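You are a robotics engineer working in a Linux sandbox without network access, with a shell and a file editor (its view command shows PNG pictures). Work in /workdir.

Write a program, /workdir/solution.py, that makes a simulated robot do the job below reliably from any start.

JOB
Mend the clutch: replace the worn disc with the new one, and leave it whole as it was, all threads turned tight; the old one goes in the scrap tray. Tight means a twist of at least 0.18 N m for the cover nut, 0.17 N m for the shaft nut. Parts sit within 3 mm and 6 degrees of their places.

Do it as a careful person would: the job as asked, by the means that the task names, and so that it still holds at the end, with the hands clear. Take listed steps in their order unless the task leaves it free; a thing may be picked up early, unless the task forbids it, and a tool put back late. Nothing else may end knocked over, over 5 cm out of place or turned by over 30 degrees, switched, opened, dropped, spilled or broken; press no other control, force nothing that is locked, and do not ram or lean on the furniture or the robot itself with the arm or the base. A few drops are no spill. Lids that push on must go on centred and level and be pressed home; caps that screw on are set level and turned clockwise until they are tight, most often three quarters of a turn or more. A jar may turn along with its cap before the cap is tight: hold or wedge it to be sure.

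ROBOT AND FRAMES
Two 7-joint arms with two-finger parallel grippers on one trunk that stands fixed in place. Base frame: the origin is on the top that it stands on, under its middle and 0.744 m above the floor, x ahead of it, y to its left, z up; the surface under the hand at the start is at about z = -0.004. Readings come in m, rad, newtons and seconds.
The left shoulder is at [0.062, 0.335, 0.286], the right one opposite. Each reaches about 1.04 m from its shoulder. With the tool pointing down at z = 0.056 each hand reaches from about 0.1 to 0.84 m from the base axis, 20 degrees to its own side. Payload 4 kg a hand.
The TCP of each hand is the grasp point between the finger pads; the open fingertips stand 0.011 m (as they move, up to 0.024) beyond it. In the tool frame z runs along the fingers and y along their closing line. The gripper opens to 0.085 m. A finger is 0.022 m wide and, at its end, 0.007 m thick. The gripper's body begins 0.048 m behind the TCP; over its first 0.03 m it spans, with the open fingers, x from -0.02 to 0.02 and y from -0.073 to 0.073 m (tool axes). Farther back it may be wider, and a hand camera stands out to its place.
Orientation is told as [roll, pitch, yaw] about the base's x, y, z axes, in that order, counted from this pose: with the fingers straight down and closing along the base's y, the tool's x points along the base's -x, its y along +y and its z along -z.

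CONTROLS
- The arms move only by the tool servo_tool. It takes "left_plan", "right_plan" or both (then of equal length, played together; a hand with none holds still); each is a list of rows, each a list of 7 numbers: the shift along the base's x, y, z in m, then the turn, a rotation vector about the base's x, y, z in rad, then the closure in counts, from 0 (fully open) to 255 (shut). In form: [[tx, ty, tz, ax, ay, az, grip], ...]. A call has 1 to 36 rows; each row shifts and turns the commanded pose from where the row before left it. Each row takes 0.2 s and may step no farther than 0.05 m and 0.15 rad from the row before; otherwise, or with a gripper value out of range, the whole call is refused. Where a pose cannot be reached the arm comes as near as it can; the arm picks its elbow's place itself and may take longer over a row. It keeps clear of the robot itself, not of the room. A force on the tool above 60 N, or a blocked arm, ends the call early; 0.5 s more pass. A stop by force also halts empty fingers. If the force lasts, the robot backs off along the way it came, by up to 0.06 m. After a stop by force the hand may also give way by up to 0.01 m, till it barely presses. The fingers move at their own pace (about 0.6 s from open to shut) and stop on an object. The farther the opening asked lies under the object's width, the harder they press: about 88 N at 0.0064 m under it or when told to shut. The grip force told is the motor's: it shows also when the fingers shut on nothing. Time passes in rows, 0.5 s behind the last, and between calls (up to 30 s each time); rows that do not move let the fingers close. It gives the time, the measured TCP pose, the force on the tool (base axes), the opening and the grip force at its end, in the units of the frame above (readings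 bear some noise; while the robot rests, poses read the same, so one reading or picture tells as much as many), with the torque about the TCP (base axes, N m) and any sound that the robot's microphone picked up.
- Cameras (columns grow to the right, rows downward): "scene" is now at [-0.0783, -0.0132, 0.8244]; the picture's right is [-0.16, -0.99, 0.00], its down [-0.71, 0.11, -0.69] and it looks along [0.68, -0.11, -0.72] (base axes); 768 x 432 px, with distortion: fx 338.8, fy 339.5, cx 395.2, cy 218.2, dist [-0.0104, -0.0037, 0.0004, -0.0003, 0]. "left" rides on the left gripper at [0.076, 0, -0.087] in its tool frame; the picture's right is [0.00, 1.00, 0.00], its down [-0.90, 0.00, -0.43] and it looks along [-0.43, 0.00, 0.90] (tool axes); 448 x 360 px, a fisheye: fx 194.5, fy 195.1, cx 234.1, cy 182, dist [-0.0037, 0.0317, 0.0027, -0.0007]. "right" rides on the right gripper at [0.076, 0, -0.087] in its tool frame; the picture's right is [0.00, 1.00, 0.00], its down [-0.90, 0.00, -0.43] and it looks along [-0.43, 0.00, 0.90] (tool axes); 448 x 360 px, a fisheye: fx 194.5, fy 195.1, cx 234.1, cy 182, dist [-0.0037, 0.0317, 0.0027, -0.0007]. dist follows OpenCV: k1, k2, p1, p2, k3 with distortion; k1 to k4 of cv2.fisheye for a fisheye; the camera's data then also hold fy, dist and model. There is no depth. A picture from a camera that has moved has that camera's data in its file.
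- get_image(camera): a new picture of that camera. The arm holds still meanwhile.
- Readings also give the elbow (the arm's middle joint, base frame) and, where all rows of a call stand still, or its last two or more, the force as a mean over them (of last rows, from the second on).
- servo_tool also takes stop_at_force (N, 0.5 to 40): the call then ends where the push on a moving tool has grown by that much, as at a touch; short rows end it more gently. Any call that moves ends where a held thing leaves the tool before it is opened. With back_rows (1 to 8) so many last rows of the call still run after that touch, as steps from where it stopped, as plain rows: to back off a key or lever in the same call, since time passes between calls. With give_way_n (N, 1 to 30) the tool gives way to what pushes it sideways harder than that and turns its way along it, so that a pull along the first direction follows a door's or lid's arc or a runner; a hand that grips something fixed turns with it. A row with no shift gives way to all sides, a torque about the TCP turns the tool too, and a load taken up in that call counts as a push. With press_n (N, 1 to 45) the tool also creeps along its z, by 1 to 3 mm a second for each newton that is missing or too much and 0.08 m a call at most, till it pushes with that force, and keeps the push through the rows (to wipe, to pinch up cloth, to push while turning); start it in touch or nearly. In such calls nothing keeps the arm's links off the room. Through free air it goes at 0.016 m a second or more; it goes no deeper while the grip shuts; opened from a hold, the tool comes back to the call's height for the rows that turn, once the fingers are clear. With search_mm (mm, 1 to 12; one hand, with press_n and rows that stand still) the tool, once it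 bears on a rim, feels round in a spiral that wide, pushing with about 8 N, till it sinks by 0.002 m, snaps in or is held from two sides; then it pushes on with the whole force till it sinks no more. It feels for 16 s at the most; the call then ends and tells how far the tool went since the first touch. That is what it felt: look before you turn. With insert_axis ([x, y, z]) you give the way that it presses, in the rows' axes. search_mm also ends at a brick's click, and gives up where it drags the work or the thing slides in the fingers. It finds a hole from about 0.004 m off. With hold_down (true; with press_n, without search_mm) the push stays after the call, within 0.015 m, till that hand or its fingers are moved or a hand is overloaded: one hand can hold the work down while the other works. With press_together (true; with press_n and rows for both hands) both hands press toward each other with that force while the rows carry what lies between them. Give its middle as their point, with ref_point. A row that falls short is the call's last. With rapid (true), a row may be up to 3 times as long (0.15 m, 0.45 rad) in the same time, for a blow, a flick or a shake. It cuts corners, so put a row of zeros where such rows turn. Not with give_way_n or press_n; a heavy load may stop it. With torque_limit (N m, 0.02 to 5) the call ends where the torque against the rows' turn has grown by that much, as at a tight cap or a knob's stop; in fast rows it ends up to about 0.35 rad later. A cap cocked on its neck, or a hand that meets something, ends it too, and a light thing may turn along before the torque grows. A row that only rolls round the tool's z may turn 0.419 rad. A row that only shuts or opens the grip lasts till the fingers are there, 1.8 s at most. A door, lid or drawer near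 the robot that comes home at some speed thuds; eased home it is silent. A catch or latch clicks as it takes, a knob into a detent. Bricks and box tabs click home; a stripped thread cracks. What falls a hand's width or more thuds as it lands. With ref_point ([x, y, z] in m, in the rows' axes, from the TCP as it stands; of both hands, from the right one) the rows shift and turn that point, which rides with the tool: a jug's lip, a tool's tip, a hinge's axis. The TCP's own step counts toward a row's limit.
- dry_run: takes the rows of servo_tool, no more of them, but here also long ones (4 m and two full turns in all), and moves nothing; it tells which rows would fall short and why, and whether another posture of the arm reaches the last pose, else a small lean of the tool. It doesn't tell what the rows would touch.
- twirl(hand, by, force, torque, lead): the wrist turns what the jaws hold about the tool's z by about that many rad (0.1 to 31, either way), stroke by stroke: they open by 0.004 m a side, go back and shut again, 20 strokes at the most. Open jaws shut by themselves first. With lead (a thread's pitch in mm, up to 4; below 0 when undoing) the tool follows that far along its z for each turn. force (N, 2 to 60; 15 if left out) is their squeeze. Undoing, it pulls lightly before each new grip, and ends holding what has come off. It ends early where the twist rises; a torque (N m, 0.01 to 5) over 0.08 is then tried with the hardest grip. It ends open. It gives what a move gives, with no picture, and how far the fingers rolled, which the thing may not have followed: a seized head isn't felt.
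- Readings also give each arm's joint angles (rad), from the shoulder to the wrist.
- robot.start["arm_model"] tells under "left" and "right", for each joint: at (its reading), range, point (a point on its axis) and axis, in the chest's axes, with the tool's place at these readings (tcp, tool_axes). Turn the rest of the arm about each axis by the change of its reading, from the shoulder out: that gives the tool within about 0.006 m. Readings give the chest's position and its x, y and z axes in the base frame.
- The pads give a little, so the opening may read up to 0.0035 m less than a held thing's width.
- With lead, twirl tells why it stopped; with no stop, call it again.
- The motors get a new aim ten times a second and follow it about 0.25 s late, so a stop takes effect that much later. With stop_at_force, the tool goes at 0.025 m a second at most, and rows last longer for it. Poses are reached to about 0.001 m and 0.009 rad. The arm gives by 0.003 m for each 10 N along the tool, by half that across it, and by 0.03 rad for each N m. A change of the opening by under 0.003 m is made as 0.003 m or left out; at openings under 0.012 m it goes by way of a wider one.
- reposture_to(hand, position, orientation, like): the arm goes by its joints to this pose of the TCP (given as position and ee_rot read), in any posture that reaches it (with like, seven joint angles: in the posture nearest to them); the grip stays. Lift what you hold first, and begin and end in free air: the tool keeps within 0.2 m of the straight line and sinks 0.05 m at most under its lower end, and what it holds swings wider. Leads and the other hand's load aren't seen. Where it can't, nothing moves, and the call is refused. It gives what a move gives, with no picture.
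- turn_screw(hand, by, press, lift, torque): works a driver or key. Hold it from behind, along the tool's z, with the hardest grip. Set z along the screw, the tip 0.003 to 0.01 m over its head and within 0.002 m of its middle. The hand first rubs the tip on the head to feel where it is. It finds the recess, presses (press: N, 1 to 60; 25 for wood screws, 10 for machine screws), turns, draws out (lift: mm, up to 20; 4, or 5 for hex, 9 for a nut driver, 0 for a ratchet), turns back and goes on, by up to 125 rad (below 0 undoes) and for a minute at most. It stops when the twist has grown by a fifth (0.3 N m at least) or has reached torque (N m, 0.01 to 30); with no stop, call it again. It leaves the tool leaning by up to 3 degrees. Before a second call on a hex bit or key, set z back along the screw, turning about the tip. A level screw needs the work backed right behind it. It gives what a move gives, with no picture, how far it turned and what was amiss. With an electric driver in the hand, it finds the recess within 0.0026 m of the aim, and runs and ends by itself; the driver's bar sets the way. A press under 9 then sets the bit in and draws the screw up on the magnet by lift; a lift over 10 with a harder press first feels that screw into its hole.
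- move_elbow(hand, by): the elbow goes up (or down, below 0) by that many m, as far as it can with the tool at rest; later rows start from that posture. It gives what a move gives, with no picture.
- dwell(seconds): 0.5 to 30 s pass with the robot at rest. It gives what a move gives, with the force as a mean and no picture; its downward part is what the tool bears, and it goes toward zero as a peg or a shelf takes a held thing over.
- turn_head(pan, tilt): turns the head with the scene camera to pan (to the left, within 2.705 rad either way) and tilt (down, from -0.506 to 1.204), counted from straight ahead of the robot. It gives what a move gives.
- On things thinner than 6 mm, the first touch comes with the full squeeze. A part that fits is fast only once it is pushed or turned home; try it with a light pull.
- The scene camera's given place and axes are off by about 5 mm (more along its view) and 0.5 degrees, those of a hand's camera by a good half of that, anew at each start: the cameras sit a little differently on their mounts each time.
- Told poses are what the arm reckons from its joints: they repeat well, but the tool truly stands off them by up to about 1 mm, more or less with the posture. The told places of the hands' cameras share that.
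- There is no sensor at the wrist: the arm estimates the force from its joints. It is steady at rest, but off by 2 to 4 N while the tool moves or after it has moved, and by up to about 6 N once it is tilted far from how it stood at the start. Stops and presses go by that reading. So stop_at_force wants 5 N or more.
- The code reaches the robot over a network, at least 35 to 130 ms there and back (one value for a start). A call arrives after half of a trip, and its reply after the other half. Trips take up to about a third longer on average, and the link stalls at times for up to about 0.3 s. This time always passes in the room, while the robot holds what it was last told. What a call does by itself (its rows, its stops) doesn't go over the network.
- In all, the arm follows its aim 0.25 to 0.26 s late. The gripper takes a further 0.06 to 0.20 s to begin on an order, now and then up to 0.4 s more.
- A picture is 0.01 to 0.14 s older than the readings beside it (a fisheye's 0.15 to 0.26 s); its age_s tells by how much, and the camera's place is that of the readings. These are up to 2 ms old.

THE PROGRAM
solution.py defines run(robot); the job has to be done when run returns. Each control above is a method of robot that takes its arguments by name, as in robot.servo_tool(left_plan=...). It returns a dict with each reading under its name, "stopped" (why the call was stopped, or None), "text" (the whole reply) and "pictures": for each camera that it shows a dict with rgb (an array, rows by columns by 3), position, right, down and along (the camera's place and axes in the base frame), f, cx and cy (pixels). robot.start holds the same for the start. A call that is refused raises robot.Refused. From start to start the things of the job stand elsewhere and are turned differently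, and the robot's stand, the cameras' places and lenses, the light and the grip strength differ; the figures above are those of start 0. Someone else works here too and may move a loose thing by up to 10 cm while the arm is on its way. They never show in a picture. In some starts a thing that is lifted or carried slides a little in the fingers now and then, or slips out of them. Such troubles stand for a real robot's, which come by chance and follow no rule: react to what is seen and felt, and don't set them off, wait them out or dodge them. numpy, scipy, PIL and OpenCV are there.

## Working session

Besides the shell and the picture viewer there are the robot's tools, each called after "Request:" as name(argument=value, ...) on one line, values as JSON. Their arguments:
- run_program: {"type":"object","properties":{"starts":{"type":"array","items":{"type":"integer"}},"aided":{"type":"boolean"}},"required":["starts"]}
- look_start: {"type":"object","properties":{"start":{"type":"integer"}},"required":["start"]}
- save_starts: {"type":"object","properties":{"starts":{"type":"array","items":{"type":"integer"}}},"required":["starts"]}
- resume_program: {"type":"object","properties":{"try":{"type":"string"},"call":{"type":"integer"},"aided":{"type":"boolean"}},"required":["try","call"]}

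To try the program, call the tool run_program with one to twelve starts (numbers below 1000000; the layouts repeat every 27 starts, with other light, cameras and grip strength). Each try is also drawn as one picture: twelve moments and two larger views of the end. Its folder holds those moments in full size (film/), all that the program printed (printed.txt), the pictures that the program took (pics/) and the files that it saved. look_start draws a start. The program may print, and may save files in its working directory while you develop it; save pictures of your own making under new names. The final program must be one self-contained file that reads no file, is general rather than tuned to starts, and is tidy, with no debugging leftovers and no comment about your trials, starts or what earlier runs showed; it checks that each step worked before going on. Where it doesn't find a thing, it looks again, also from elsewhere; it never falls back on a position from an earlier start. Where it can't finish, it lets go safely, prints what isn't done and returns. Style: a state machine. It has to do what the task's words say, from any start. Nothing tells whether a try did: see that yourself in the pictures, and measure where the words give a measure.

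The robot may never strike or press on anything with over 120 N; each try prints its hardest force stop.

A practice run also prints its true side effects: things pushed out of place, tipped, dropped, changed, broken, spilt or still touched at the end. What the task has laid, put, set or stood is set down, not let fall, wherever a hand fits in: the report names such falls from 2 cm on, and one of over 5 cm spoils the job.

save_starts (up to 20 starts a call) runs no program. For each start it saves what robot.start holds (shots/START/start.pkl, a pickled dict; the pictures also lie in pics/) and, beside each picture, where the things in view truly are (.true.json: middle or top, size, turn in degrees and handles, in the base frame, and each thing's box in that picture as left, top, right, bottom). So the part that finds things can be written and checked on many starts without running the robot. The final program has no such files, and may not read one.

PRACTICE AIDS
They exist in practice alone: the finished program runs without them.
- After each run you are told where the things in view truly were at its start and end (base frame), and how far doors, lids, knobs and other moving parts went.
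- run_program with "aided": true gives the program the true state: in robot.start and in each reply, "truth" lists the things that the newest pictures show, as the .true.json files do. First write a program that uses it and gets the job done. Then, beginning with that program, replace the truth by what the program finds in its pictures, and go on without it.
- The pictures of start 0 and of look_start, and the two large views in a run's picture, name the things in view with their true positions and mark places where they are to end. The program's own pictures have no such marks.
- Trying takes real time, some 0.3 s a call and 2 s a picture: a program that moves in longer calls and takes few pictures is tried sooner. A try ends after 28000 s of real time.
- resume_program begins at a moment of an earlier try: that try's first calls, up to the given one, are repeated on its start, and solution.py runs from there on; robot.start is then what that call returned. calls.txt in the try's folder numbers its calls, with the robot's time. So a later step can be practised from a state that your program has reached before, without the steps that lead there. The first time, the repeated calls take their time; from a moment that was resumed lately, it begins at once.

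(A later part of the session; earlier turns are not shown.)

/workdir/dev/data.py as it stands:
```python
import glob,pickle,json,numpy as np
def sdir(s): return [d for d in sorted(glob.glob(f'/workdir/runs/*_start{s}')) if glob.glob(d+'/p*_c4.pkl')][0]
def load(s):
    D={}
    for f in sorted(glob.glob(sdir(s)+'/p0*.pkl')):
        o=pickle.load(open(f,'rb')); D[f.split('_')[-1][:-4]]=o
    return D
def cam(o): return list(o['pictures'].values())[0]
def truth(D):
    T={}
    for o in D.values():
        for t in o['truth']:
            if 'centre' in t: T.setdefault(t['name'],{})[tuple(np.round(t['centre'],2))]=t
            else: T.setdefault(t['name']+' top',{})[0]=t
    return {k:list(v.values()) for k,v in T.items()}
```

Request:
run_program(starts=[139,141,143,144,146,149,152,153,154,155,156,158])

```text
start 139: the program ran to its end; ended at 1498 s after 876 calls; force stops 0; side effects: none; picture: runs/035_start139/film.png
truly, at the start (base frame, m): clutch cover middle [0.674, -0.267, 0.068], turned 91.0 degrees; belt pulley middle [0.674, -0.267, 0.112], turned 91.0 degrees; cover nut middle [0.676, -0.343, 0.063], turned -169.0 degrees; cover nut middle [0.672, -0.192, 0.061], turned 91.0 degrees; shaft nut middle [0.674, -0.267, 0.128], turned 91.0 degrees; scrap tray top [0.857, -0.044, 0.004], turned 126.0 degrees; leaflet middle [0.463, -0.343, 0.133], turned 91.0 degrees; tension nut middle [0.292, -0.292, 0.015], turned -89.0 degrees; tension nut middle [0.291, -0.235, 0.015], turned -89.0 degrees; tension nut middle [0.294, -0.35, 0.015], turned -89.0 degrees; leaflet middle [0.523, 0.099, 0.133], turned -89.0 degrees; beehive spring middle [0.235, -0.294, 0.016], turned -89.0 degrees; beehive spring middle [0.233, -0.236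, 0.016], turned -89.0 degrees; beehive spring middle [0.236, -0.351, 0.016], turned -89.0 degrees; spring board middle [0.235, -0.294, 0.004], turned -89.0 degrees; seat bush middle [0.178, -0.295, 0.012], turned -89.0 degrees
truly, at the end (base frame, m): clutch cover middle [0.675, -0.267, 0.068], turned 91.0 degrees; spacer collar middle [0.821, -0.3, 0.005], turned 88.0 degrees; belt pulley middle [0.841, -0.219, 0.008], turned 93.0 degrees; cover nut middle [0.756, -0.535, 0.009], turned -90.0 degrees; cover nut middle [0.702, -0.56, 0.009], turned -137.0 degrees; shaft nut middle [0.641, -0.521, 0.007], turned -99.0 degrees; worn disc middle [0.855, -0.044, 0.014], turned 91.0 degrees; scrap tray top [0.857, -0.044, 0.004], turned 126.0 degrees; leaflet middle [0.427, -0.784, 0.133], turned -89.0 degrees; leaflet middle [0.339, 1.014, 0.133], turned -89.0 degrees; trims board middle [0.208, -0.86, 0.019], turned -89.0 degrees; leaflet middle [0.384, 0.575, 0.133], turned 91.0 degrees; waistband patch middle [0.256, -0.651, 0.018], turned -89.0 degrees
fit cover nut: it slipped out of the fingers
take_off cover nut: the fingers did not find it
turn_over cover nut: it slipped out of the fingers
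pick_up cover nut: it is not where it was
pick_up cover nut: it is not where it was
pick_up cover nut: it is not where it was
pick_up cover nut: it is not where it was
pick_up cover nut: it is not where it was
pick_up cover nut: it is not where it was
pick_up cover nut: it is not where it was
pick_up cover nut: it is not where it was
pick_up cover nut: it is not where it was
pick_up cover nut: it is not where it was
Not done: the cover nut is not fitted; the cover nut is not fitted; the spacer is not fitted; the pulley is not fitted; the shaft nut is not fitted

start 141: the program ran to its end; ended at 1490 s after 825 calls; force stops 0; side effects: none; picture: runs/035_start141/film.png
truly, at the start (base frame, m): new disc middle [0.868, -0.058, 0.005], turned 128.0 degrees; clutch cover middle [0.677, -0.23, 0.062], turned 90.0 degrees; belt pulley middle [0.677, -0.23, 0.105], turned 90.0 degrees; cover nut middle [0.677, -0.304, 0.056], turned -80.0 degrees; cover nut middle [0.677, -0.156, 0.056], turned 97.0 degrees; shaft nut middle [0.677, -0.23, 0.122], turned 157.0 degrees; leaflet middle [0.463, -0.3, 0.133], turned 90.0 degrees; leaflet middle [0.536, 0.14, 0.133], turned -90.0 degrees; tension nut middle [0.298, -0.245, 0.011], turned -90.0 degrees; tension nut middle [0.298, -0.184, 0.011], turned -90.0 degrees; tension nut middle [0.298, -0.306, 0.011], turned -90.0 degrees; beehive spring middle [0.237, -0.245, 0.013], turned -90.0 degrees; beehive spring middle [0.237, -0.184, 0.013], turned -90.0 degrees; beehive spring middle [0.237, -0.307, 0.013], turned -90.0 degrees; spring board middle [0.237, -0.245, -0.001], turned -90.0 degrees; seat bush middle [0.176, -0.245, 0.009], turned -90.0 degrees
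truly, at the end (base frame, m): new disc middle [0.678, -0.23, 0.038], turned 134.0 degrees; clutch cover middle [0.678, -0.23, 0.062], turned 90.0 degrees; belt pulley middle [0.677, -0.23, 0.105], turned 88.0 degrees; cover nut middle [0.677, -0.304, 0.055], turned -1.0 degrees; cover nut middle [0.677, -0.156, 0.055], turned 166.0 degrees; shaft nut middle [0.677, -0.23, 0.121], turned -120.0 degrees; worn disc middle [0.847, 0.279, 0.009], turned 127.0 degrees; scrap tray top [0.849, 0.277, -0.001], turned 70.0 degrees; leaflet middle [0.416, -0.74, 0.133], turned -90.0 degrees; leaflet middle [0.408, 0.62, 0.133], turned 90.0 degrees; leaflet middle [0.375, 1.06, 0.133], turned -90.0 degrees; trims board middle [0.195, -0.81, 0.013], turned -90.0 degrees
The new disc is in, the nuts are tight and the worn disc lies in the scrap tray.

start 143: the program ran to its end; ended at 1668 s after 938 calls; force stops 0; side effects: none; picture: runs/035_start143/film.png
truly, at the start (base frame, m): new disc middle [0.842, -0.157, 0.006], turned -106.0 degrees; clutch cover middle [0.656, -0.318, 0.064], turned 83.0 degrees; belt pulley middle [0.656, -0.318, 0.106], turned 83.0 degrees; cover nut middle [0.647, -0.391, 0.057], turned -31.0 degrees; cover nut middle [0.665, -0.245, 0.058], turned 118.0 degrees; shaft nut middle [0.656, -0.318, 0.124], turned 95.0 degrees; scrap tray top [0.857, 0.148, 0.001], turned -104.0 degrees; leaflet middle [0.433, -0.361, 0.127], turned 79.0 degrees; leaflet middle [0.56, 0.066, 0.127], turned -97.0 degrees; felt washer middle [0.331, 0.16, 0.015], turned -97.0 degrees; tension disc middle [0.271, 0.167, 0.015], turned -97.0 degrees; felt washer middle [0.338, 0.219, 0.015], turned -97.0 degrees; eyelet bar middle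 [0.327, -0.036, 0.005], turned -97.0 degrees; tension nut middle [0.27, -0.347, 0.014], turned -97.0 degrees; tension disc middle [0.279, 0.226, 0.015], turned -97.0 degrees; tension disc middle [0.212, 0.174, 0.015], turned -97.0 degrees
truly, at the end (base frame, m): new disc middle [0.656, -0.318, 0.04], turned -118.0 degrees; clutch cover middle [0.656, -0.318, 0.064], turned 83.0 degrees; belt pulley middle [0.656, -0.318, 0.106], turned 80.0 degrees; cover nut middle [0.647, -0.391, 0.057], turned 140.0 degrees; cover nut middle [0.665, -0.245, 0.057], turned 161.0 degrees; shaft nut middle [0.656, -0.318, 0.122], turned -73.0 degrees; worn disc middle [0.854, 0.15, 0.011], turned 132.0 degrees; scrap tray top [0.857, 0.148, 0.001], turned -104.0 degrees; leaflet middle [0.335, -0.793, 0.127], turned -97.0 degrees; square mast middle [0.598, -0.794, 0.115], turned 83.0 degrees; leaflet middle [0.512, 0.999, 0.127], turned -97.0 degrees
The new disc is in, the nuts are tight and the worn disc lies in the scrap tray.

start 144: the program ran to its end; ended at 1725 s after 975 calls; force stops 0; side effects: none; picture: runs/035_start144/film.png
truly, at the start (base frame, m): clutch cover middle [0.677, -0.249, 0.06], turned 92.0 degrees; belt pulley middle [0.677, -0.249, 0.103], turned 92.0 degrees; cover nut middle [0.679, -0.324, 0.053], turned 92.0 degrees; cover nut middle [0.675, -0.174, 0.054], turned -144.0 degrees; shaft nut middle [0.677, -0.249, 0.121], turned -35.0 degrees; scrap tray top [0.828, -0.082, -0.004], turned -152.0 degrees; leaflet middle [0.465, -0.325, 0.131], turned 92.0 degrees; leaflet middle [0.525, 0.117, 0.131], turned -88.0 degrees; felt washer middle [0.284, 0.177, 0.011], turned -88.0 degrees; tension nut middle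 [0.294, -0.275, 0.009], turned -88.0 degrees; tension nut middle [0.293, -0.218, 0.009], turned -88.0 degrees; tension nut middle [0.296, -0.331, 0.009], turned -88.0 degrees; felt washer middle [0.282, 0.235, 0.011], turned -88.0 degrees; tension disc middle [0.225, 0.175, 0.01], turned -88.0 degrees; eyelet bar middle [0.31, -0.019, 0.002], turned -88.0 degrees; beehive spring middle [0.238, -0.276, 0.01], turned -88.0 degrees
truly, at the end (base frame, m): new disc middle [0.677, -0.249, 0.036], turned 176.0 degrees; clutch cover middle [0.677, -0.249, 0.06], turned 91.0 degrees; belt pulley middle [0.677, -0.249, 0.103], turned 91.0 degrees; cover nut middle [0.679, -0.324, 0.053], turned -113.0 degrees; cover nut middle [0.675, -0.174, 0.053], turned 23.0 degrees; shaft nut middle [0.677, -0.249, 0.12], turned 11.0 degrees; worn disc middle [0.832, -0.08, 0.006], turned 100.0 degrees; scrap tray top [0.828, -0.082, -0.004], turned -152.0 degrees; leaflet middle [0.43, -0.766, 0.131], turned -88.0 degrees; leaflet middle [0.34, 1.032, 0.131], turned -88.0 degrees; leaflet middle [0.385, 0.593, 0.131], turned 92.0 degrees; trims board middle [0.211, -0.842, 0.01], turned -88.0 degrees
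pick_up spring: it is not where it was
The new disc is in, the nuts are tight and the worn disc lies in the scrap tray.

start 146: the program ran to its end; ended at 1835 s after 1006 calls; force stops 0; side effects: none; picture: runs/035_start146/film.png
truly, at the start (base frame, m): clutch cover middle [0.682, -0.25, 0.063], turned 88.0 degrees; belt pulley middle [0.682, -0.25, 0.106], turned 88.0 degrees; cover nut middle [0.679, -0.324, 0.057], turned -110.0 degrees; cover nut middle [0.684, -0.175, 0.056], turned 88.0 degrees; shaft nut middle [0.682, -0.25, 0.122], turned 88.0 degrees; leaflet middle [0.479, -0.336, 0.12], turned 85.0 degrees; tension nut middle [0.297, -0.251, 0.011], turned -92.0 degrees; tension nut middle [0.295, -0.307, 0.011], turned -92.0 degrees; tension nut middle [0.299, -0.195, 0.011], turned -92.0 degrees; beehive spring middle [0.241, -0.249, 0.013], turned -92.0 degrees; beehive spring middle [0.239, -0.305, 0.013], turned -92.0 degrees; beehive spring middle [0.243, -0.193, 0.013], turned -92.0 degrees; spring board middle [0.241, -0.249, 0.0], turned -92.0 degrees; leaflet middle [0.553, 0.125, 0.12], turned -92.0 degrees; seat bush middle [0.185, -0.247, 0.009], turned -92.0 degrees; seat bush middle [0.184, -0.303, 0.009], turned -92.0 degrees
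truly, at the end (base frame, m): new disc middle [0.682, -0.249, 0.039], turned -22.0 degrees; clutch cover middle [0.682, -0.25, 0.063], turned 88.0 degrees; belt pulley middle [0.681, -0.25, 0.106], turned 87.0 degrees; cover nut middle [0.679, -0.324, 0.056], turned 24.0 degrees; cover nut middle [0.684, -0.175, 0.056], turned -176.0 degrees; shaft nut middle [0.682, -0.25, 0.122], turned -5.0 degrees; worn disc middle [0.808, 0.014, 0.009], turned 105.0 degrees; scrap tray top [0.81, 0.016, -0.001], turned 100.0 degrees; leaflet middle [0.403, -0.75, 0.12], turned -92.0 degrees; trims board middle [0.18, -0.813, 0.014], turned -92.0 degrees; leaflet middle [0.425, 1.05, 0.12], turned -92.0 degrees; leaflet middle [0.443, 0.609, 0.12], turned 88.0 degrees
The new disc is in, the nuts are tight and the worn disc lies in the scrap tray.

start 149: the program ran to its end; ended at 1524 s after 829 calls; force stops 0; side effects: none; picture: runs/035_start149/film.png
truly, at the start (base frame, m): new disc middle [0.8, -0.148, 0.002], turned 133.0 degrees; clutch cover middle [0.659, -0.274, 0.06], turned 88.0 degrees; belt pulley middle [0.659, -0.274, 0.102], turned 88.0 degrees; cover nut middle [0.656, -0.348, 0.053], turned 88.0 degrees; cover nut middle [0.661, -0.2, 0.054], turned 122.0 degrees; shaft nut middle [0.659, -0.274, 0.119], turned -40.0 degrees; leaflet middle [0.466, -0.342, 0.122], turned 86.0 degrees; leaflet middle [0.531, 0.101, 0.122], turned -92.0 degrees; felt washer middle [0.293, 0.176, 0.01], turned -92.0 degrees; tension nut middle [0.283, -0.275, 0.008], turned -92.0 degrees; tension nut middle [0.28, -0.34, 0.008], turned -92.0 degrees; eyelet bar middle [0.308, -0.021, 0.001], turned -92.0 degrees; tension nut middle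 [0.285, -0.211, 0.008], turned -92.0 degrees; tension disc middle [0.235, 0.178, 0.01], turned -92.0 degrees; felt washer middle [0.296, 0.235, 0.01], turned -92.0 degrees; tension disc middle [0.237, 0.237, 0.01], turned -92.0 degrees
truly, at the end (base frame, m): new disc middle [0.658, -0.274, 0.036], turned 139.0 degrees; clutch cover middle [0.659, -0.274, 0.06], turned 88.0 degrees; belt pulley middle [0.658, -0.274, 0.102], turned 86.0 degrees; cover nut middle [0.656, -0.348, 0.053], turned 69.0 degrees; cover nut middle [0.661, -0.2, 0.053], turned 54.0 degrees; shaft nut middle [0.659, -0.274, 0.119], turned 114.0 degrees; worn disc middle [0.87, 0.231, 0.006], turned 110.0 degrees; scrap tray top [0.87, 0.233, -0.004], turned 148.0 degrees; leaflet middle [0.379, -0.774, 0.122], turned -92.0 degrees; leaflet middle [0.405, 1.026, 0.122], turned -92.0 degrees; trims board middle [0.156, -0.836, 0.011], turned -92.0 degrees; leaflet middle [0.421, 0.585, 0.122], turned 88.0 degrees
park cover: it touches down too early
pick_up shaft nut: it is not where it was
The new disc is in, the nuts are tight and the worn disc lies in the scrap tray.

start 152: the program ran to its end; ended at 549 s after 420 calls; force stops 0; side effects: none; picture: runs/035_start152/film.png
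truly, at the start (base frame, m): clutch cover middle [0.703, -0.29, 0.058], turned 96.0 degrees; belt pulley middle [0.703, -0.29, 0.1], turned 96.0 degrees; cover nut middle [0.71, -0.363, 0.052], turned -132.0 degrees; cover nut middle [0.696, -0.216, 0.051], turned 96.0 degrees; shaft nut middle [0.703, -0.29, 0.116], turned 96.0 degrees; leaflet middle [0.526, 0.065, 0.114], turned -84.0 degrees; leaflet middle [0.521, -0.381, 0.114], turned 94.0 degrees; tension nut middle [0.327, -0.342, 0.007], turned -84.0 degrees; tension nut middle [0.333, -0.402, 0.007], turned -84.0 degrees; tension nut middle [0.321, -0.282, 0.007], turned -84.0 degrees; felt washer middle [0.282, 0.105, 0.009], turned -84.0 degrees; felt washer middle [0.276, 0.165, 0.009], turned -84.0 degrees; beehive spring middle [0.267, -0.348, 0.007], turned -84.0 degrees; beehive spring middle [0.273, -0.408, 0.007], turned -84.0 degrees; beehive spring middle [0.261, -0.288, 0.007], turned -84.0 degrees; spring board middle [0.267, -0.348, -0.005], turned -84.0 degrees
truly, at the end (base frame, m): clutch cover middle [0.703, -0.29, 0.058], turned 96.0 degrees; belt pulley middle [0.704, -0.29, 0.1], turned 94.0 degrees; cover nut middle [0.71, -0.363, 0.052], turned -132.0 degrees; cover nut middle [0.696, -0.216, 0.051], turned 96.0 degrees; shaft nut middle [0.703, -0.29, 0.116], turned 96.0 degrees; scrap tray top [0.745, -0.051, -0.005], turned -105.0 degrees; leaflet middle [0.275, 0.964, 0.114], turned -84.0 degrees; leaflet middle [0.494, -0.823, 0.114], turned -84.0 degrees; pocket sample middle [0.216, -0.714, 0.01], turned -84.0 degrees; waistband patch middle [0.318, -0.704, 0.01], turned -84.0 degrees; trims board middle [0.281, -0.915, 0.011], turned -84.0 degrees
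measure: there is no room to put it down
measure: there is no room to put it down
measure: there is no room to put it down
measure: there is no room to put it down
measure: there is no room to put it down
measure: there is no room to put it down
measure: there is no room to put it down
measure: there is no room to put it down
measure: there is no room to put it down
measure: there is no room to put it down
measure: there is no room to put it down
measure: there is no room to put it down
measure: there is no room to put it down
Not done: nothing was changed

start 153: the program ran to its end; ended at 1586 s after 822 calls; force stops 0; side effects: none; picture: runs/035_start153/film.png
truly, at the start (base frame, m): clutch cover middle [0.681, -0.308, 0.072], turned 95.0 degrees; belt pulley middle [0.681, -0.308, 0.117], turned 95.0 degrees; cover nut middle [0.688, -0.387, 0.065], turned 117.0 degrees; cover nut middle [0.675, -0.23, 0.065], turned -61.0 degrees; shaft nut middle [0.681, -0.308, 0.134], turned 95.0 degrees; scrap tray top [0.753, -0.113, 0.004], turned -23.0 degrees; leaflet middle [0.509, 0.048, 0.129], turned -85.0 degrees; leaflet middle [0.455, -0.408, 0.129], turned 96.0 degrees; felt washer middle [0.267, 0.092, 0.019], turned -85.0 degrees; felt washer middle [0.262, 0.153, 0.019], turned -85.0 degrees; tension nut middle [0.295, -0.3, 0.016], turned -85.0 degrees; tension nut middle [0.3, -0.356, 0.016], turned -85.0 degrees; felt washer middle [0.257, 0.214, 0.019], turned -85.0 degrees; tension nut middle [0.305, -0.412, 0.016], turned -85.0 degrees; tension disc middle [0.206, 0.087, 0.019], turned -85.0 degrees; beehive spring middle [0.239, -0.305, 0.018], turned -85.0 degrees
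truly, at the end (base frame, m): new disc middle [0.682, -0.309, 0.046], turned 148.0 degrees; clutch cover middle [0.682, -0.309, 0.072], turned 95.0 degrees; belt pulley middle [0.682, -0.308, 0.117], turned 94.0 degrees; cover nut middle [0.688, -0.387, 0.064], turned -1.0 degrees; cover nut middle [0.675, -0.23, 0.064], turned 145.0 degrees; shaft nut middle [0.681, -0.308, 0.134], turned 163.0 degrees; worn disc middle [0.754, -0.115, 0.015], turned 110.0 degrees; scrap tray top [0.753, -0.113, 0.004], turned -23.0 degrees; leaflet middle [0.272, 0.952, 0.129], turned -85.0 degrees; leaflet middle [0.464, -0.839, 0.129], turned -85.0 degrees; waistband patch middle [0.285, -0.709, 0.019], turned -85.0 degrees; pocket sample middle [0.191, -0.717, 0.019], turned -85.0 degrees; trims board middle [0.25, -0.927, 0.018], turned -85.0 degrees; zip sample middle [0.227, -0.634, 0.021], turned -85.0 degrees
The new disc is in, the nuts are tight and the worn disc lies in the scrap tray.

start 154: the program ran to its end; ended at 1581 s after 822 calls; force stops 0; side effects: none; picture: runs/035_start154/film.png
truly, at the start (base frame, m): new disc middle [0.84, 0.214, 0.004], turned 159.0 degrees; clutch cover middle [0.689, -0.31, 0.063], turned 93.0 degrees; belt pulley middle [0.689, -0.31, 0.107], turned 93.0 degrees; cover nut middle [0.693, -0.386, 0.056], turned 93.0 degrees; cover nut middle [0.685, -0.234, 0.056], turned 93.0 degrees; shaft nut middle [0.689, -0.31, 0.124], turned -56.0 degrees; leaflet middle [0.474, -0.387, 0.125], turned 92.0 degrees; leaflet middle [0.528, 0.052, 0.125], turned -87.0 degrees; tension nut middle [0.308, -0.283, 0.009], turned -87.0 degrees; tension nut middle [0.312, -0.345, 0.009], turned -87.0 degrees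; tension nut middle [0.315, -0.407, 0.009], turned -87.0 degrees; beehive spring middle [0.247, -0.286, 0.011], turned -87.0 degrees; beehive spring middle [0.25, -0.348, 0.011], turned -87.0 degrees; felt washer middle [0.288, 0.103, 0.013], turned -87.0 degrees; spring board middle [0.25, -0.348, -0.002], turned -87.0 degrees; beehive spring middle [0.253, -0.41, 0.011], turned -87.0 degrees
truly, at the end (base frame, m): new disc middle [0.689, -0.31, 0.038], turned 105.0 degrees; clutch cover middle [0.689, -0.31, 0.063], turned 93.0 degrees; belt pulley middle [0.689, -0.31, 0.107], turned 93.0 degrees; cover nut middle [0.693, -0.386, 0.056], turned -9.0 degrees; cover nut middle [0.685, -0.234, 0.056], turned 69.0 degrees; shaft nut middle [0.689, -0.31, 0.124], turned 166.0 degrees; worn disc middle [0.83, -0.055, 0.008], turned 96.0 degrees; scrap tray top [0.824, -0.05, -0.003], turned 165.0 degrees; leaflet middle [0.32, 0.962, 0.125], turned -87.0 degrees; leaflet middle [0.454, -0.833, 0.125], turned -87.0 degrees; waistband patch middle [0.282, -0.697, 0.011], turned -87.0 degrees; trims board middle [0.238, -0.915, 0.013], turned -87.0 degrees; pocket sample middle [0.184, -0.702, 0.011], turned -87.0 degrees
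The new disc is in, the nuts are tight and the worn disc lies in the scrap tray.

start 155: the program ran to its end; ended at 1473 s after 811 calls; force stops 0; side effects: none; picture: runs/035_start155/film.png
truly, at the start (base frame, m): new disc middle [0.84, -0.234, 0.007], turned 106.0 degrees; clutch cover middle [0.658, -0.293, 0.068], turned 89.0 degrees; belt pulley middle [0.658, -0.293, 0.113], turned 89.0 degrees; cover nut middle [0.657, -0.372, 0.062], turned 67.0 degrees; cover nut middle [0.659, -0.215, 0.062], turned 24.0 degrees; shaft nut middle [0.658, -0.293, 0.13], turned 89.0 degrees; leaflet middle [0.524, 0.079, 0.133], turned -91.0 degrees; leaflet middle [0.443, -0.359, 0.133], turned 89.0 degrees; tension nut middle [0.28, -0.301, 0.012], turned -91.0 degrees; tension nut middle [0.281, -0.239, 0.012], turned -91.0 degrees; tension nut middle [0.279, -0.363, 0.012], turned -91.0 degrees; beehive spring middle [0.218, -0.3, 0.013], turned -91.0 degrees; beehive spring middle [0.219, -0.238, 0.013], turned -91.0 degrees; beehive spring middle [0.217, -0.362, 0.013], turned -91.0 degrees; spring board middle [0.218, -0.3, 0.0], turned -91.0 degrees; felt washer middle [0.285, 0.15, 0.015], turned -91.0 degrees
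truly, at the end (base frame, m): clutch cover middle [0.659, -0.293, 0.068], turned 89.0 degrees; belt pulley middle [0.659, -0.293, 0.113], turned 89.0 degrees; cover nut middle [0.657, -0.372, 0.06], turned -115.0 degrees; cover nut middle [0.659, -0.215, 0.06], turned 19.0 degrees; shaft nut middle [0.658, -0.293, 0.13], turned -107.0 degrees; worn disc middle [0.826, 0.027, 0.011], turned 60.0 degrees; scrap tray top [0.825, 0.024, 0.0], turned 58.0 degrees; leaflet middle [0.387, -0.798, 0.133], turned -91.0 degrees; leaflet middle [0.381, 1.002, 0.133], turned -91.0 degrees; trims board middle [0.165, -0.864, 0.016], turned -91.0 degrees; waistband patch middle [0.224, -0.652, 0.014], turned -91.0 degrees; leaflet middle [0.405, 0.562, 0.133], turned 89.0 degrees
The new disc is in, the nuts are tight and the worn disc lies in the scrap tray.

start 156: the program ran to its end; ended at 1864 s after 1095 calls; force stops 0; side effects: none; picture: runs/035_start156/film.png
truly, at the start (base frame, m): new disc middle [0.194, 0.151, 0.009], turned 49.0 degrees; clutch cover middle [0.313, 0.399, 0.067], turned -94.0 degrees; belt pulley middle [0.313, 0.399, 0.11], turned -94.0 degrees; cover nut middle [0.318, 0.473, 0.06], turned -94.0 degrees; cover nut middle [0.308, 0.324, 0.06], turned -94.0 degrees; shaft nut middle [0.313, 0.399, 0.126], turned -94.0 degrees; scrap tray top [0.162, -0.076, 0.003], turned -31.0 degrees; leaflet middle [0.428, 0.02, 0.135], turned 86.0 degrees; leaflet middle [0.531, 0.454, 0.135], turned -94.0 degrees; scrap tray middle [0.162, -0.076, 0.01], turned -31.0 degrees; felt washer middle [0.665, -0.066, 0.017], turned 86.0 degrees; eyelet bar middle [0.655, 0.134, 0.008], turned 86.0 degrees; felt washer middle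 [0.662, -0.122, 0.017], turned 86.0 degrees; felt washer middle [0.658, -0.178, 0.017], turned 86.0 degrees
truly, at the end (base frame, m): clutch cover middle [0.313, 0.398, 0.067], turned -94.0 degrees; belt pulley middle [0.313, 0.399, 0.11], turned -94.0 degrees; cover nut middle [0.318, 0.473, 0.06], turned -138.0 degrees; cover nut middle [0.308, 0.324, 0.06], turned -91.0 degrees; shaft nut middle [0.313, 0.399, 0.126], turned 90.0 degrees; worn disc middle [0.16, -0.077, 0.013], turned -160.0 degrees; scrap tray top [0.161, -0.076, 0.003], turned -31.0 degrees; overlock cone middle [0.233, 0.835, 0.046], turned -94.0 degrees; overlock cone middle [0.143, 0.842, 0.046], turned -94.0 degrees; overlock cone middle [0.149, 0.931, 0.046], turned -94.0 degrees; mast block middle [0.346, 0.878, 0.012], turned -94.0 degrees; leaflet middle [0.524, -0.909, 0.135], turned 86.0 degrees
fit cover nut: it slipped out of the fingers
The new disc is in, the nuts are tight and the worn disc lies in the scrap tray.

start 158: the program ran to its end; ended at 1849 s after 992 calls; force stops 0; side effects: none; picture: runs/035_start158/film.png
truly, at the start (base frame, m): clutch cover middle [0.666, -0.255, 0.069], turned 88.0 degrees; belt pulley middle [0.666, -0.255, 0.114], turned 88.0 degrees; cover nut middle [0.663, -0.333, 0.062], turned -103.0 degrees; cover nut middle [0.669, -0.177, 0.062], turned 88.0 degrees; shaft nut middle [0.666, -0.255, 0.131], turned 88.0 degrees; leaflet middle [0.458, -0.314, 0.128], turned 93.0 degrees; leaflet middle [0.54, 0.12, 0.128], turned -92.0 degrees; felt washer middle [0.305, 0.195, 0.017], turned -92.0 degrees; tension nut middle [0.288, -0.254, 0.014], turned -92.0 degrees; tension nut middle [0.286, -0.317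, 0.014], turned -92.0 degrees; tension nut middle [0.291, -0.191, 0.014], turned -92.0 degrees; felt washer middle [0.308, 0.255, 0.017], turned -92.0 degrees; eyelet bar middle [0.316, 0.0, 0.007], turned -92.0 degrees; tension disc middle [0.245, 0.198, 0.017], turned -92.0 degrees; beehive spring middle [0.226, -0.252, 0.016], turned -92.0 degrees; beehive spring middle [0.223, -0.314, 0.016], turned -92.0 degrees
truly, at the end (base frame, m): new disc middle [0.666, -0.255, 0.044], turned 9.0 degrees; clutch cover middle [0.666, -0.255, 0.069], turned 87.0 degrees; belt pulley middle [0.666, -0.255, 0.114], turned 87.0 degrees; cover nut middle [0.663, -0.333, 0.062], turned 51.0 degrees; cover nut middle [0.669, -0.177, 0.062], turned -171.0 degrees; shaft nut middle [0.666, -0.255, 0.131], turned -129.0 degrees; worn disc middle [0.799, 0.003, 0.013], turned 90.0 degrees; scrap tray top [0.802, 0.006, 0.002], turned 24.0 degrees; leaflet middle [0.383, -0.754, 0.128], turned -92.0 degrees; leaflet middle [0.42, 1.046, 0.128], turned -92.0 degrees; trims board middle [0.16, -0.814, 0.017], turned -92.0 degrees; leaflet middle [0.434, 0.605, 0.128], turned 88.0 degrees
The new disc is in, the nuts are tight and the worn disc lies in the scrap tray.
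```

```bash
cd /workdir; ls runs/035_start152 runs/035_start152/pics | head -50; cat mock.py | head -80; cat rmap.py; cat off.py | head -40
```

```text
runs/035_start152:
calls.txt
film
film.png
pics
printed.txt
solution.py

runs/035_start152/pics:
000_left.json
000_left.png
000_right.json
000_right.png
000_scene.json
000_scene.png
010_scene.json
010_scene.png
012_scene.json
012_scene.png
018_left.json
018_left.png
023_left.json
023_left.png
026_left.json
026_left.png
030_left.json
030_left.png
034_left.json
034_left.png
044_right.json
044_right.png
049_right.json
049_right.png
052_right.json
052_right.png
056_right.json
056_right.png
060_right.json
060_right.png
070_right.json
070_right.png
076_right.json
076_right.png
079_right.json
079_right.png
086_right.json
086_right.png
093_right.json
093_right.png
106_right.json
"""offline dry run of the whole job on the survey dataset, checked against the true things"""
import warnings; warnings.simplefilter('ignore')
import sys,os,time,pickle,traceback; sys.path.insert(0,'dev')
from data import load,cam
exec(open('core.py').read())
TT=pickle.load(open('truth.pkl','rb'))
src=open('t5.py').read(); exec(src[src.index('def Rof'):src.index('DISC=')])
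class Refused(Exception): pass
class R:
    Refused=Refused
    def __init__(s):
        s.st={}; s.t=0
        for h,y in(('left',.1),('right',-.35)): s.st.update({h+'_position':[.45,y,.37],h+'_ee_rot':[0,0,0],h+'_opening':.085,h+'_finger_force':0,h+'_torque':[0,0,0],h+'_force':[0,0,0],h+'_elbow':[0,0,.7],h+'_joint angles':[0]*7})
        s.st['stopped']=None; s.st['text']=''; s.start=dict(s.st); s.touch=None
    def servo_tool(s,**k):
        h='left' if 'left_plan' in k else 'right'; P=np.array(k[h+'_plan']); assert 1<=len(P)<=36
        p=np.array(s.st[h+'_position']); Q=Rotation.from_euler('xyz',s.st[h+'_ee_rot']); s.st['stopped']=None
        for r in P:
            assert np.linalg.norm(r[:3])<=.05,r
            z=Q.as_matrix()[:,2]; assert np.linalg.norm(r[3:6])<=(.419 if np.linalg.norm(np.cross(z,r[3:6]))<2e-3 else .15),r
            p=p+r[:3]; Q=Rotation.from_rotvec(r[3:6])*Q
            if 'stop_at_force' in k and s.touch is not None and p[2]<s.touch: p[2]=s.touch; s.st['stopped']='touch'; break
        s.t+=.5+.2*len(P)
        s.st[h+'_position']=p.tolist(); s.st[h+'_ee_rot']=Q.as_euler('xyz').tolist()
        w=.085*(1-P[-1,6]/255); part=s.J.part; pw=part and (2*part.skirt if part.on_its_head and h!=s.J.arm.side else part.width); g=part is not None and w<pw
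        s.st[h+'_opening']=pw if g else w; s.st[h+'_finger_force']=50*g; s.st[h+'_torque']=[0,0,.5*g]
        arm=s.J.arms[h=='right']
        return dict(s.st)
    def reposture_to(s,hand,position,orientation,like):
        s.st[hand+'_position']=position; s.st[hand+'_ee_rot']=orientation; return dict(s.st)
    def move_elbow(s,hand,by): return dict(s.st)
def main(s,verbose):
    T=TT[s]; r=R(); J=r.J=Job(r); G=globals()
    z0=T['new disc'][0]['foot_top_z'][0]; ax=np.array([*T['shaft nut'][0]['centre'][:2],z0]); size=apart(*[t['centre'] for t in T['cover nut']][:2])/.16
    disc=np.array([*T['new disc'][0]['centre'][:2],z0]); tray=np.array([*T['scrap tray top'][0]['top'][:2],z0])
    cache=f'/tmp/room{s}.pkl'
    if not os.path.exists(cache):
        import glob; D={}; exec(open('ds.py').read(),D)
        run=[f[5:] for f in sorted(glob.glob('runs/01[67]_*')+glob.glob('runs/020_*')) if int(f.split('start')[1])%27==s]
        if not run: return
        run=run[-1]
        pickle.dump(Room(list(D['shots'](run,want=lambda st,n:st in('survey','take_off')))[:12],((ax,.11),(disc,.065),(tray,.11))).__dict__,open(cache,'wb'))
    TR=Tray(tray,T['scrap tray'][0]['size'][0] if 'scrap tray' in T else .15,np.radians(T['scrap tray top'][0]['yaw']))
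    J.room=Room.__new__(Room); J.room.__dict__=pickle.load(open(cache,'rb'))
    LP=np.vstack([leaf(t) for t in T['leaflet']])
    small=[t for k,v in T.items() for t in v if 'centre' in t and k not in('leaflet','new disc','clutch cover','belt pulley','cover nut','shaft nut','scrap tray','square mast') and max(t['size'][:2])<.12]
    from scipy.spatial import cKDTree; tree=cKDTree(LP); worst={}; cur=['']; log=[]; SP=[]
    def survey():
        for a in J.arms: a.open(FULL_OPEN); a.unfold(J.rest_pose(a))
        J.axis,J.new_disc.place,J.tray=ax.copy(),disc.copy(),TR
        J.worker=min(J.arms,key=lambda a:apart(a.shoulder,ax)); r.touch=z0+PULLEY_TOP*size+finger_tip(.042); return J.measure
    tips=[1,1]; flips=[1]*('F' in os.environ)
    J.survey=survey; J.look=lambda a:None
    tops=np.array([ax+NUT_TOP*size*UP]+[[*t['centre'][:2],z0+COVER_NUT_TOP*size] for t in T['cover nut'][:2]])
    G.update(match_rings=lambda *a,**k:(ax,1),adjust=lambda v,p,f,re:(tops[:len(p)],np.zeros(6),.1),find_studs=lambda *a:tops[1:],fit_tray=lambda *a:TR,shows_sleeve=lambda *a:bool(flips and flips.pop()),find_ears=lambda *a:J.stud_angle,find_ear_holes=lambda v,p,a,s:a)
    J.seen_in_hand=lambda *v:J.offset; J.inspect=lambda p,*a:(p.note_turned_over() if p in J.cover_nuts and flips and flips.pop() else setattr(p,'tipped',bool(p.small and p.name in os.environ.get('T','') and tips and tips.pop())))
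    G['lies_in_tray']=lambda *a:True; fh=J.feel_height
    def feel(h): r.touch=h+finger_tip(J.worker.opening); x=fh(h); r.touch=None; return x
    J.feel_height=feel
    J.comes_free=lambda:cur[0].startswith('take_off')
    sd=J.set_down
    def set_down(pose,*a):
        r.touch=pose[2]; sd(pose,*a); r.touch=None; p=J.part; SP.append((pose,p.extent))
        d=min([apart(t['centre'],pose)-max(t['size'][:2])/2 for t in small]+[9]); dl=apart(LP[LP[:,2]<.08],pose).min()
        log.append('%s%s%.1f@%.2f,%.2f'%(p.name[:8],J.arm.side[0].upper(),pose[4],*pose[:2])+('(!%.0f)'%(1000*(min(d,dl)-p.extent)) if min(d,dl)-p.extent<.015 else ''))
    J.set_down=set_down
    def check(arm,poses):
        c,rad,ok=arm.balls(poses); g=(tree.query(c)[0]-rad).min()
        if not ok.all(): g=-1
        worst[cur[0]]=min(worst.get(cur[0],9),g)
        if verbose and g<.012:
            gg=(tree.query(c)[0]-rad); i,b=np.unravel_index(gg.argmin(),gg.shape); print('   ',arm.side,'true %.0f map %.0f'%(1000*g,1000*(J.room.gap(c)-rad)[i,b]),'row',i,'of',len(poses),'ball',b,c[i,b].round(3),poses[i].round(2))
    fo,cr=Arm.follow,Arm.creep
    def follow(a,poses): check(a,poses); return fo(a,poses)
    def creep(a,h,force=7.,**k): x=cr(a,h,force,**k); check(a,a.pose[None]); return x
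    Arm.follow,Arm.creep=follow,creep
    t0=time.process_time(); st=J.survey; n=0
    try:
        while st and n<200:
            n+=1; cur[0]=st.__name__+' '+(J.part.name if J.part else '')
"""the map of a real run, with the true things"""
from ds import *
def room_of(run):
    room=Room(); T={}; V=[]
    for v in shots(run,want=lambda s,n:s in('survey','measure')):
        room.carve(v); V.append(v)
        for t in v.truth: T[t['name'],tuple(np.round(t['centre'],2))]=t
    return room,list(T.values()),V
def draw(room,T,K=5):
    room.update()
    im=cv2.applyColorMap((room.top/.3*255).astype('uint8'),cv2.COLORMAP_JET); im[room.top==0]=(90,90,90); im[room.bare>0]=(0,0,0); im[(room.bare>0)&room.solid[0]]=(0,200,200)
    im=cv2.resize(im,None,fx=K,fy=K,interpolation=0); px=lambda p:tuple(int(c*K+K/2) for c in room.cells(np.array([p[0],p[1],0]))[1::-1])
    for t in T:
        if t['foot_top_z'][0]>.03: continue
        c=np.array([[-1,-1,0],[1,-1,0],[1,1,0],[-1,1,0]])*np.array(t['size'])/2@Rotation.from_rotvec(np.radians(t['yaw'])*UP).as_matrix().T+t['centre']
        cv2.polylines(im,[np.array([px(p) for p in c])],True,(255,255,255))
    return im[::-1,::-1][20:-60,60:-60]
if __name__=='__main__':
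    room,T,V=room_of(sys.argv[1]); im=draw(room,T)
    if len(sys.argv)>2:
        p=np.array([*map(float,sys.argv[2:4]),0]); V=[v for v in V if v.sample(v.seen,p[None])[0]]
        V.sort(key=lambda v:np.linalg.norm(v.origin-p)); h=im.shape[0]//2
        im=np.hstack([im[:2*h],np.vstack([crop(v,p,.15,h) for v in (V[0],V[3])])])
    cv2.imwrite('v/a.png',im)
"""restore a Job offline: J=job('020_start50',384); draw(J)"""
import os,pickle,re
os.chdir('/tmp'); exec(open('/workdir/core.py').read()); _h=open('/workdir/dev/hook.py').read(); import pickle as _pk
exec(_h[_h.index('def _restore'):_h.index('_room_init =')]); os.chdir('/workdir')
def job(run,call=None):
    class R: pass
    S=pickle.load(open(f'runs/{run}/states.pkl','rb'))
    if isinstance(call,str): call=int(re.search(r'^== %s.* call (\d+)'%call,open(f'runs/{run}/log.txt').read(),re.M)[1])
    r=R(); r.start={h+k:[0,0,0] for h in('left','right') for k in('_position','_ee_rot')}; J=Job(r); _restore(J,f'runs/{run}/states.pkl',call or min(k for k in S if isinstance(k,int))); return J
def draw(J,marks=(),k=4):
    R=J.room; im=np.dstack([255-np.clip(R.top*800,0,255)]*3).astype(np.uint8); im[(R.bare>0)&(R.top==0)]=(170,220,170); im[(R.bare>.045)]=(120,200,120)
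    im=cv2.resize(im[::-1,::-1],None,fx=k,fy=k,interpolation=0); px=lambda p:(int((.95-p[1])*100*k+k/2),int((1.15-p[0])*100*k+k/2))
    for p,r,c in [(J.axis,.09,(0,0,0)),(J.tray.middle,.5*J.tray.side,(0,0,255))]+[(p.place,p.extent,(255,0,0)) for p in J.parts if p.state=='loose']+list(marks): cv2.circle(im,px(p),int(r*100*k),c,1 if r>.008 else -1)
    return im
```

View /workdir/runs/035_start152/film.png

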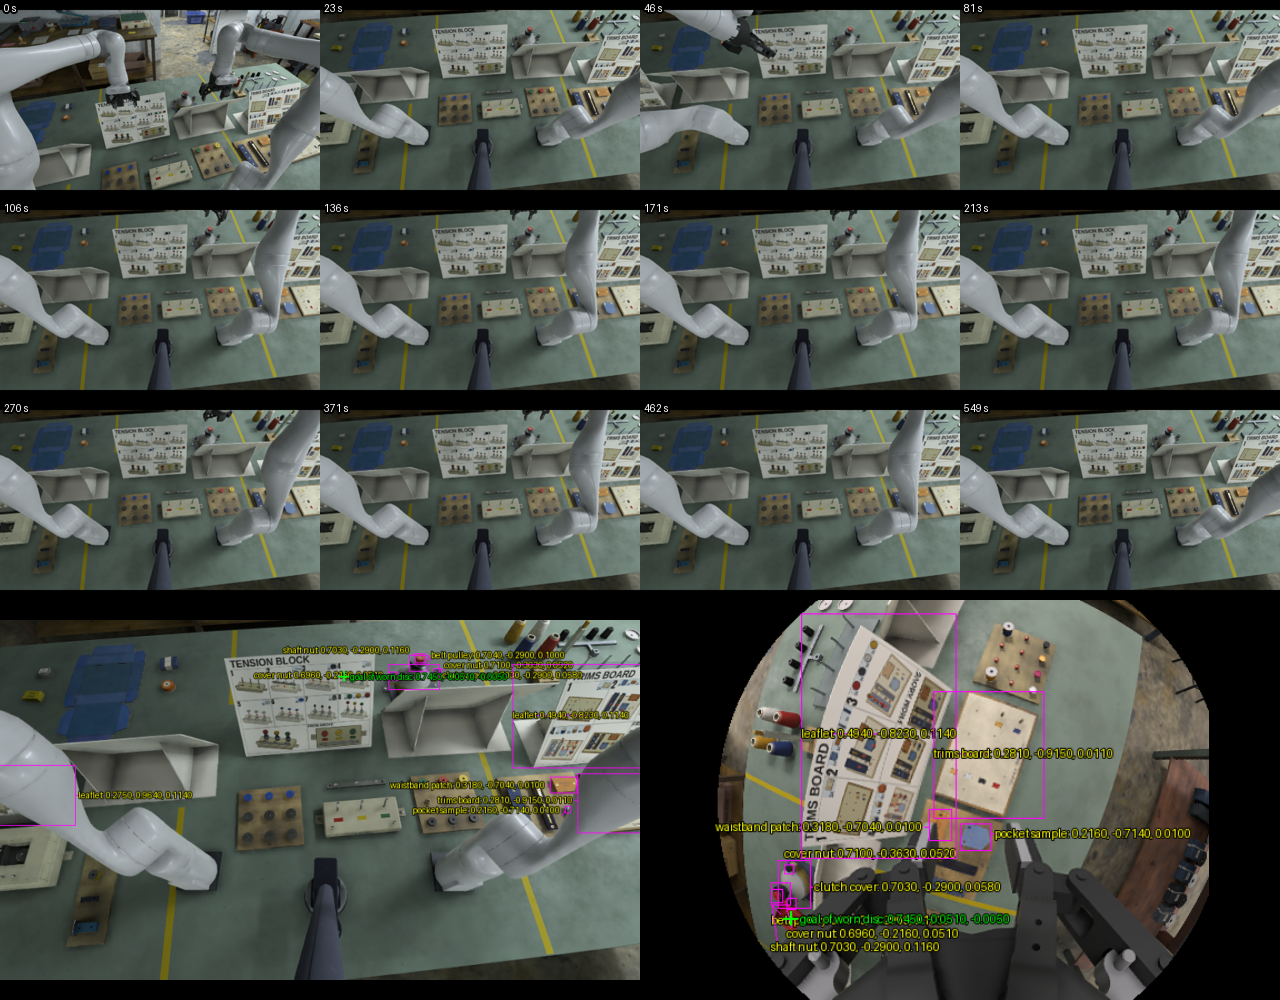

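```bash
cd /workdir && cat ds.py; cat runs/035_start152/pics/044_right.json | head -c 900; echo; head -c 600 runs/035_start152/calls.txt
```

```text
"""views with truth from recorded runs"""
import pickle,glob,re,sys,os
exec(open('/workdir/core.py').read())
NAMES={'pulley':'belt pulley','spacer':'spacer collar','cover':'clutch cover','spring':'clutch spring'}
def shots(*pats,want=lambda state,name:True):
    for f in sorted(sum([glob.glob(f'/workdir/runs/{a}/rec.pkl' if '_' in a else f'/workdir/runs/{a}_*/rec.pkl') for a in pats],[])):
        st,rec=pickle.load(open(f,'rb')); log=open(f[:-7]+'log.txt').read()
        states=[(int(m[3]),m[1],m[2]) for m in re.finditer(r'^== (\w+) (.*) t=\d+ call (\d+)',log,re.M)]
        sizes=re.findall(r'size ([\d.]+) \[(.*?)\] \[(.*?)\]',log)
        green={}; pend=[]; last=st; worker=None; n0=0
        if sizes: size=float(sizes[-1][0]); axis,err=(np.array(x.split(),float)/1000 for x in sizes[-1][1:])
        elif os.path.exists(f[:-7]+'states.pkl') and states:
            SS=pickle.load(open(f[:-7]+'states.pkl','rb')); n0=states[0][0]
            if n0 not in SS: continue
            d,arms,_,_,_,w,_,_=pickle.loads(SS[n0]); size,axis,green,worker,err=d['size'],d['axis'],d['green'],arms[w]['side'],arms[w]['camera_error']
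        else: continue
        for i,(n,k,o) in enumerate(rec,n0):
            if n!='get_image': last=o; continue
            c=k['camera']; _,S,name=[s for s in states if s[0]<=i][-1]
            if S=='measure': worker=c
            if S!='survey' and not want(S,name): continue
            p=dict(o['pictures'][c]); p['rgb']=cv2.imdecode(p['rgb'],1); v=View(p); v.cam=c
            if c!='scene':
                v.tcp=np.array(last[c+'_position']); v.opening=last[c+'_opening']; v.mount(Rotation.from_euler('xyz',last[c+'_ee_rot']).as_matrix()@DOWN,err if c==worker else np.zeros(6)); v.hide_fingers(v.tcp,v.opening)
            v.run=f.split('/')[-2]; v.call=i+1; v.state=S; v.name=name; v.size=size; v.axis=axis; v.truth=[t for t in o.get('truth',[]) if 'centre' in t]
            if S=='survey': pend.append(v); continue
            if not green:
                green={c:bench_tone([w for w in pend if w.cam==c]) for c in('scene','left','right')}
                for w in pend:
                    if want('survey',''): w.name_colours(green[w.cam]); yield w
            v.green=green[c]; v.name_colours(green[c]); yield v
def true_of(v,name=None):
    ts=[t for t in v.truth if t['name']==NAMES.get(name or v.name,name or v.name)]
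    return min(ts,key=lambda t:apart(t['centre'],v.tcp)) if ts else None
def crop(v,p,half,px=150,im=None):
    u=v.project(np.array(p,float)); h=half*v.lens['f']/np.linalg.norm(p-v.origin); k=px/2/h
    return cv2.warpAffine(v.lens['rgb'][...,::-1] if im is None else im,np.array([[k,0,px/2-k*u[0]],[0,k,px/2-k*u[1]]]),(px,px),flags=cv2.INTER_CUBIC)
def sheet(ims,cols,f='/workdir/v/a.png'):
    ims=ims+[ims[0]*0]*(-len(ims)%cols); cv2.imwrite(f,np.vstack([np.hstack(ims[i:i+cols]) for i in range(0,len(ims),cols)]))
{"position": [0.44, -0.4245, 0.4941], "right": [-0.2318, -0.9728, -0.0028], "down": [-0.9678, 0.231, -0.0992], "along": [0.0971, -0.0202, -0.9951], "f": 194.5, "cx": 234.1, "cy": 182.0, "fy": 195.1, "dist": [-0.0037, 0.0317, 0.0027, -0.0007], "model": "fisheye", "age_s": 0.242}
1 1.2 s servo_tool
2 2.6 s servo_tool
3 10.5 s reposture_to
4 11.2 s servo_tool
5 12.6 s servo_tool
6 20.7 s reposture_to
7 21.8 s turn_head
8 21.9 s get_image
9 23.2 s turn_head
10 23.3 s get_image
11 26.5 s servo_tool
12 27.4 s servo_tool
13 28.3 s move_elbow
14 29.1 s servo_tool
15 29.1 s get_image
16 32.0 s servo_tool
17 33.5 s move_elbow
18 35.0 s servo_tool
19 35.0 s get_image
20 37.6 s servo_tool
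21 38.4 s servo_tool
22 38.4 s get_image
23 40.5 s servo_tool
24 41.3 s servo_tool
25 41.4 s get_image
26 43.3 s servo_tool
27 44.1 s move_elbow
28 44.9 s servo_tool
29 45.0 s get_image
30 45.9
```

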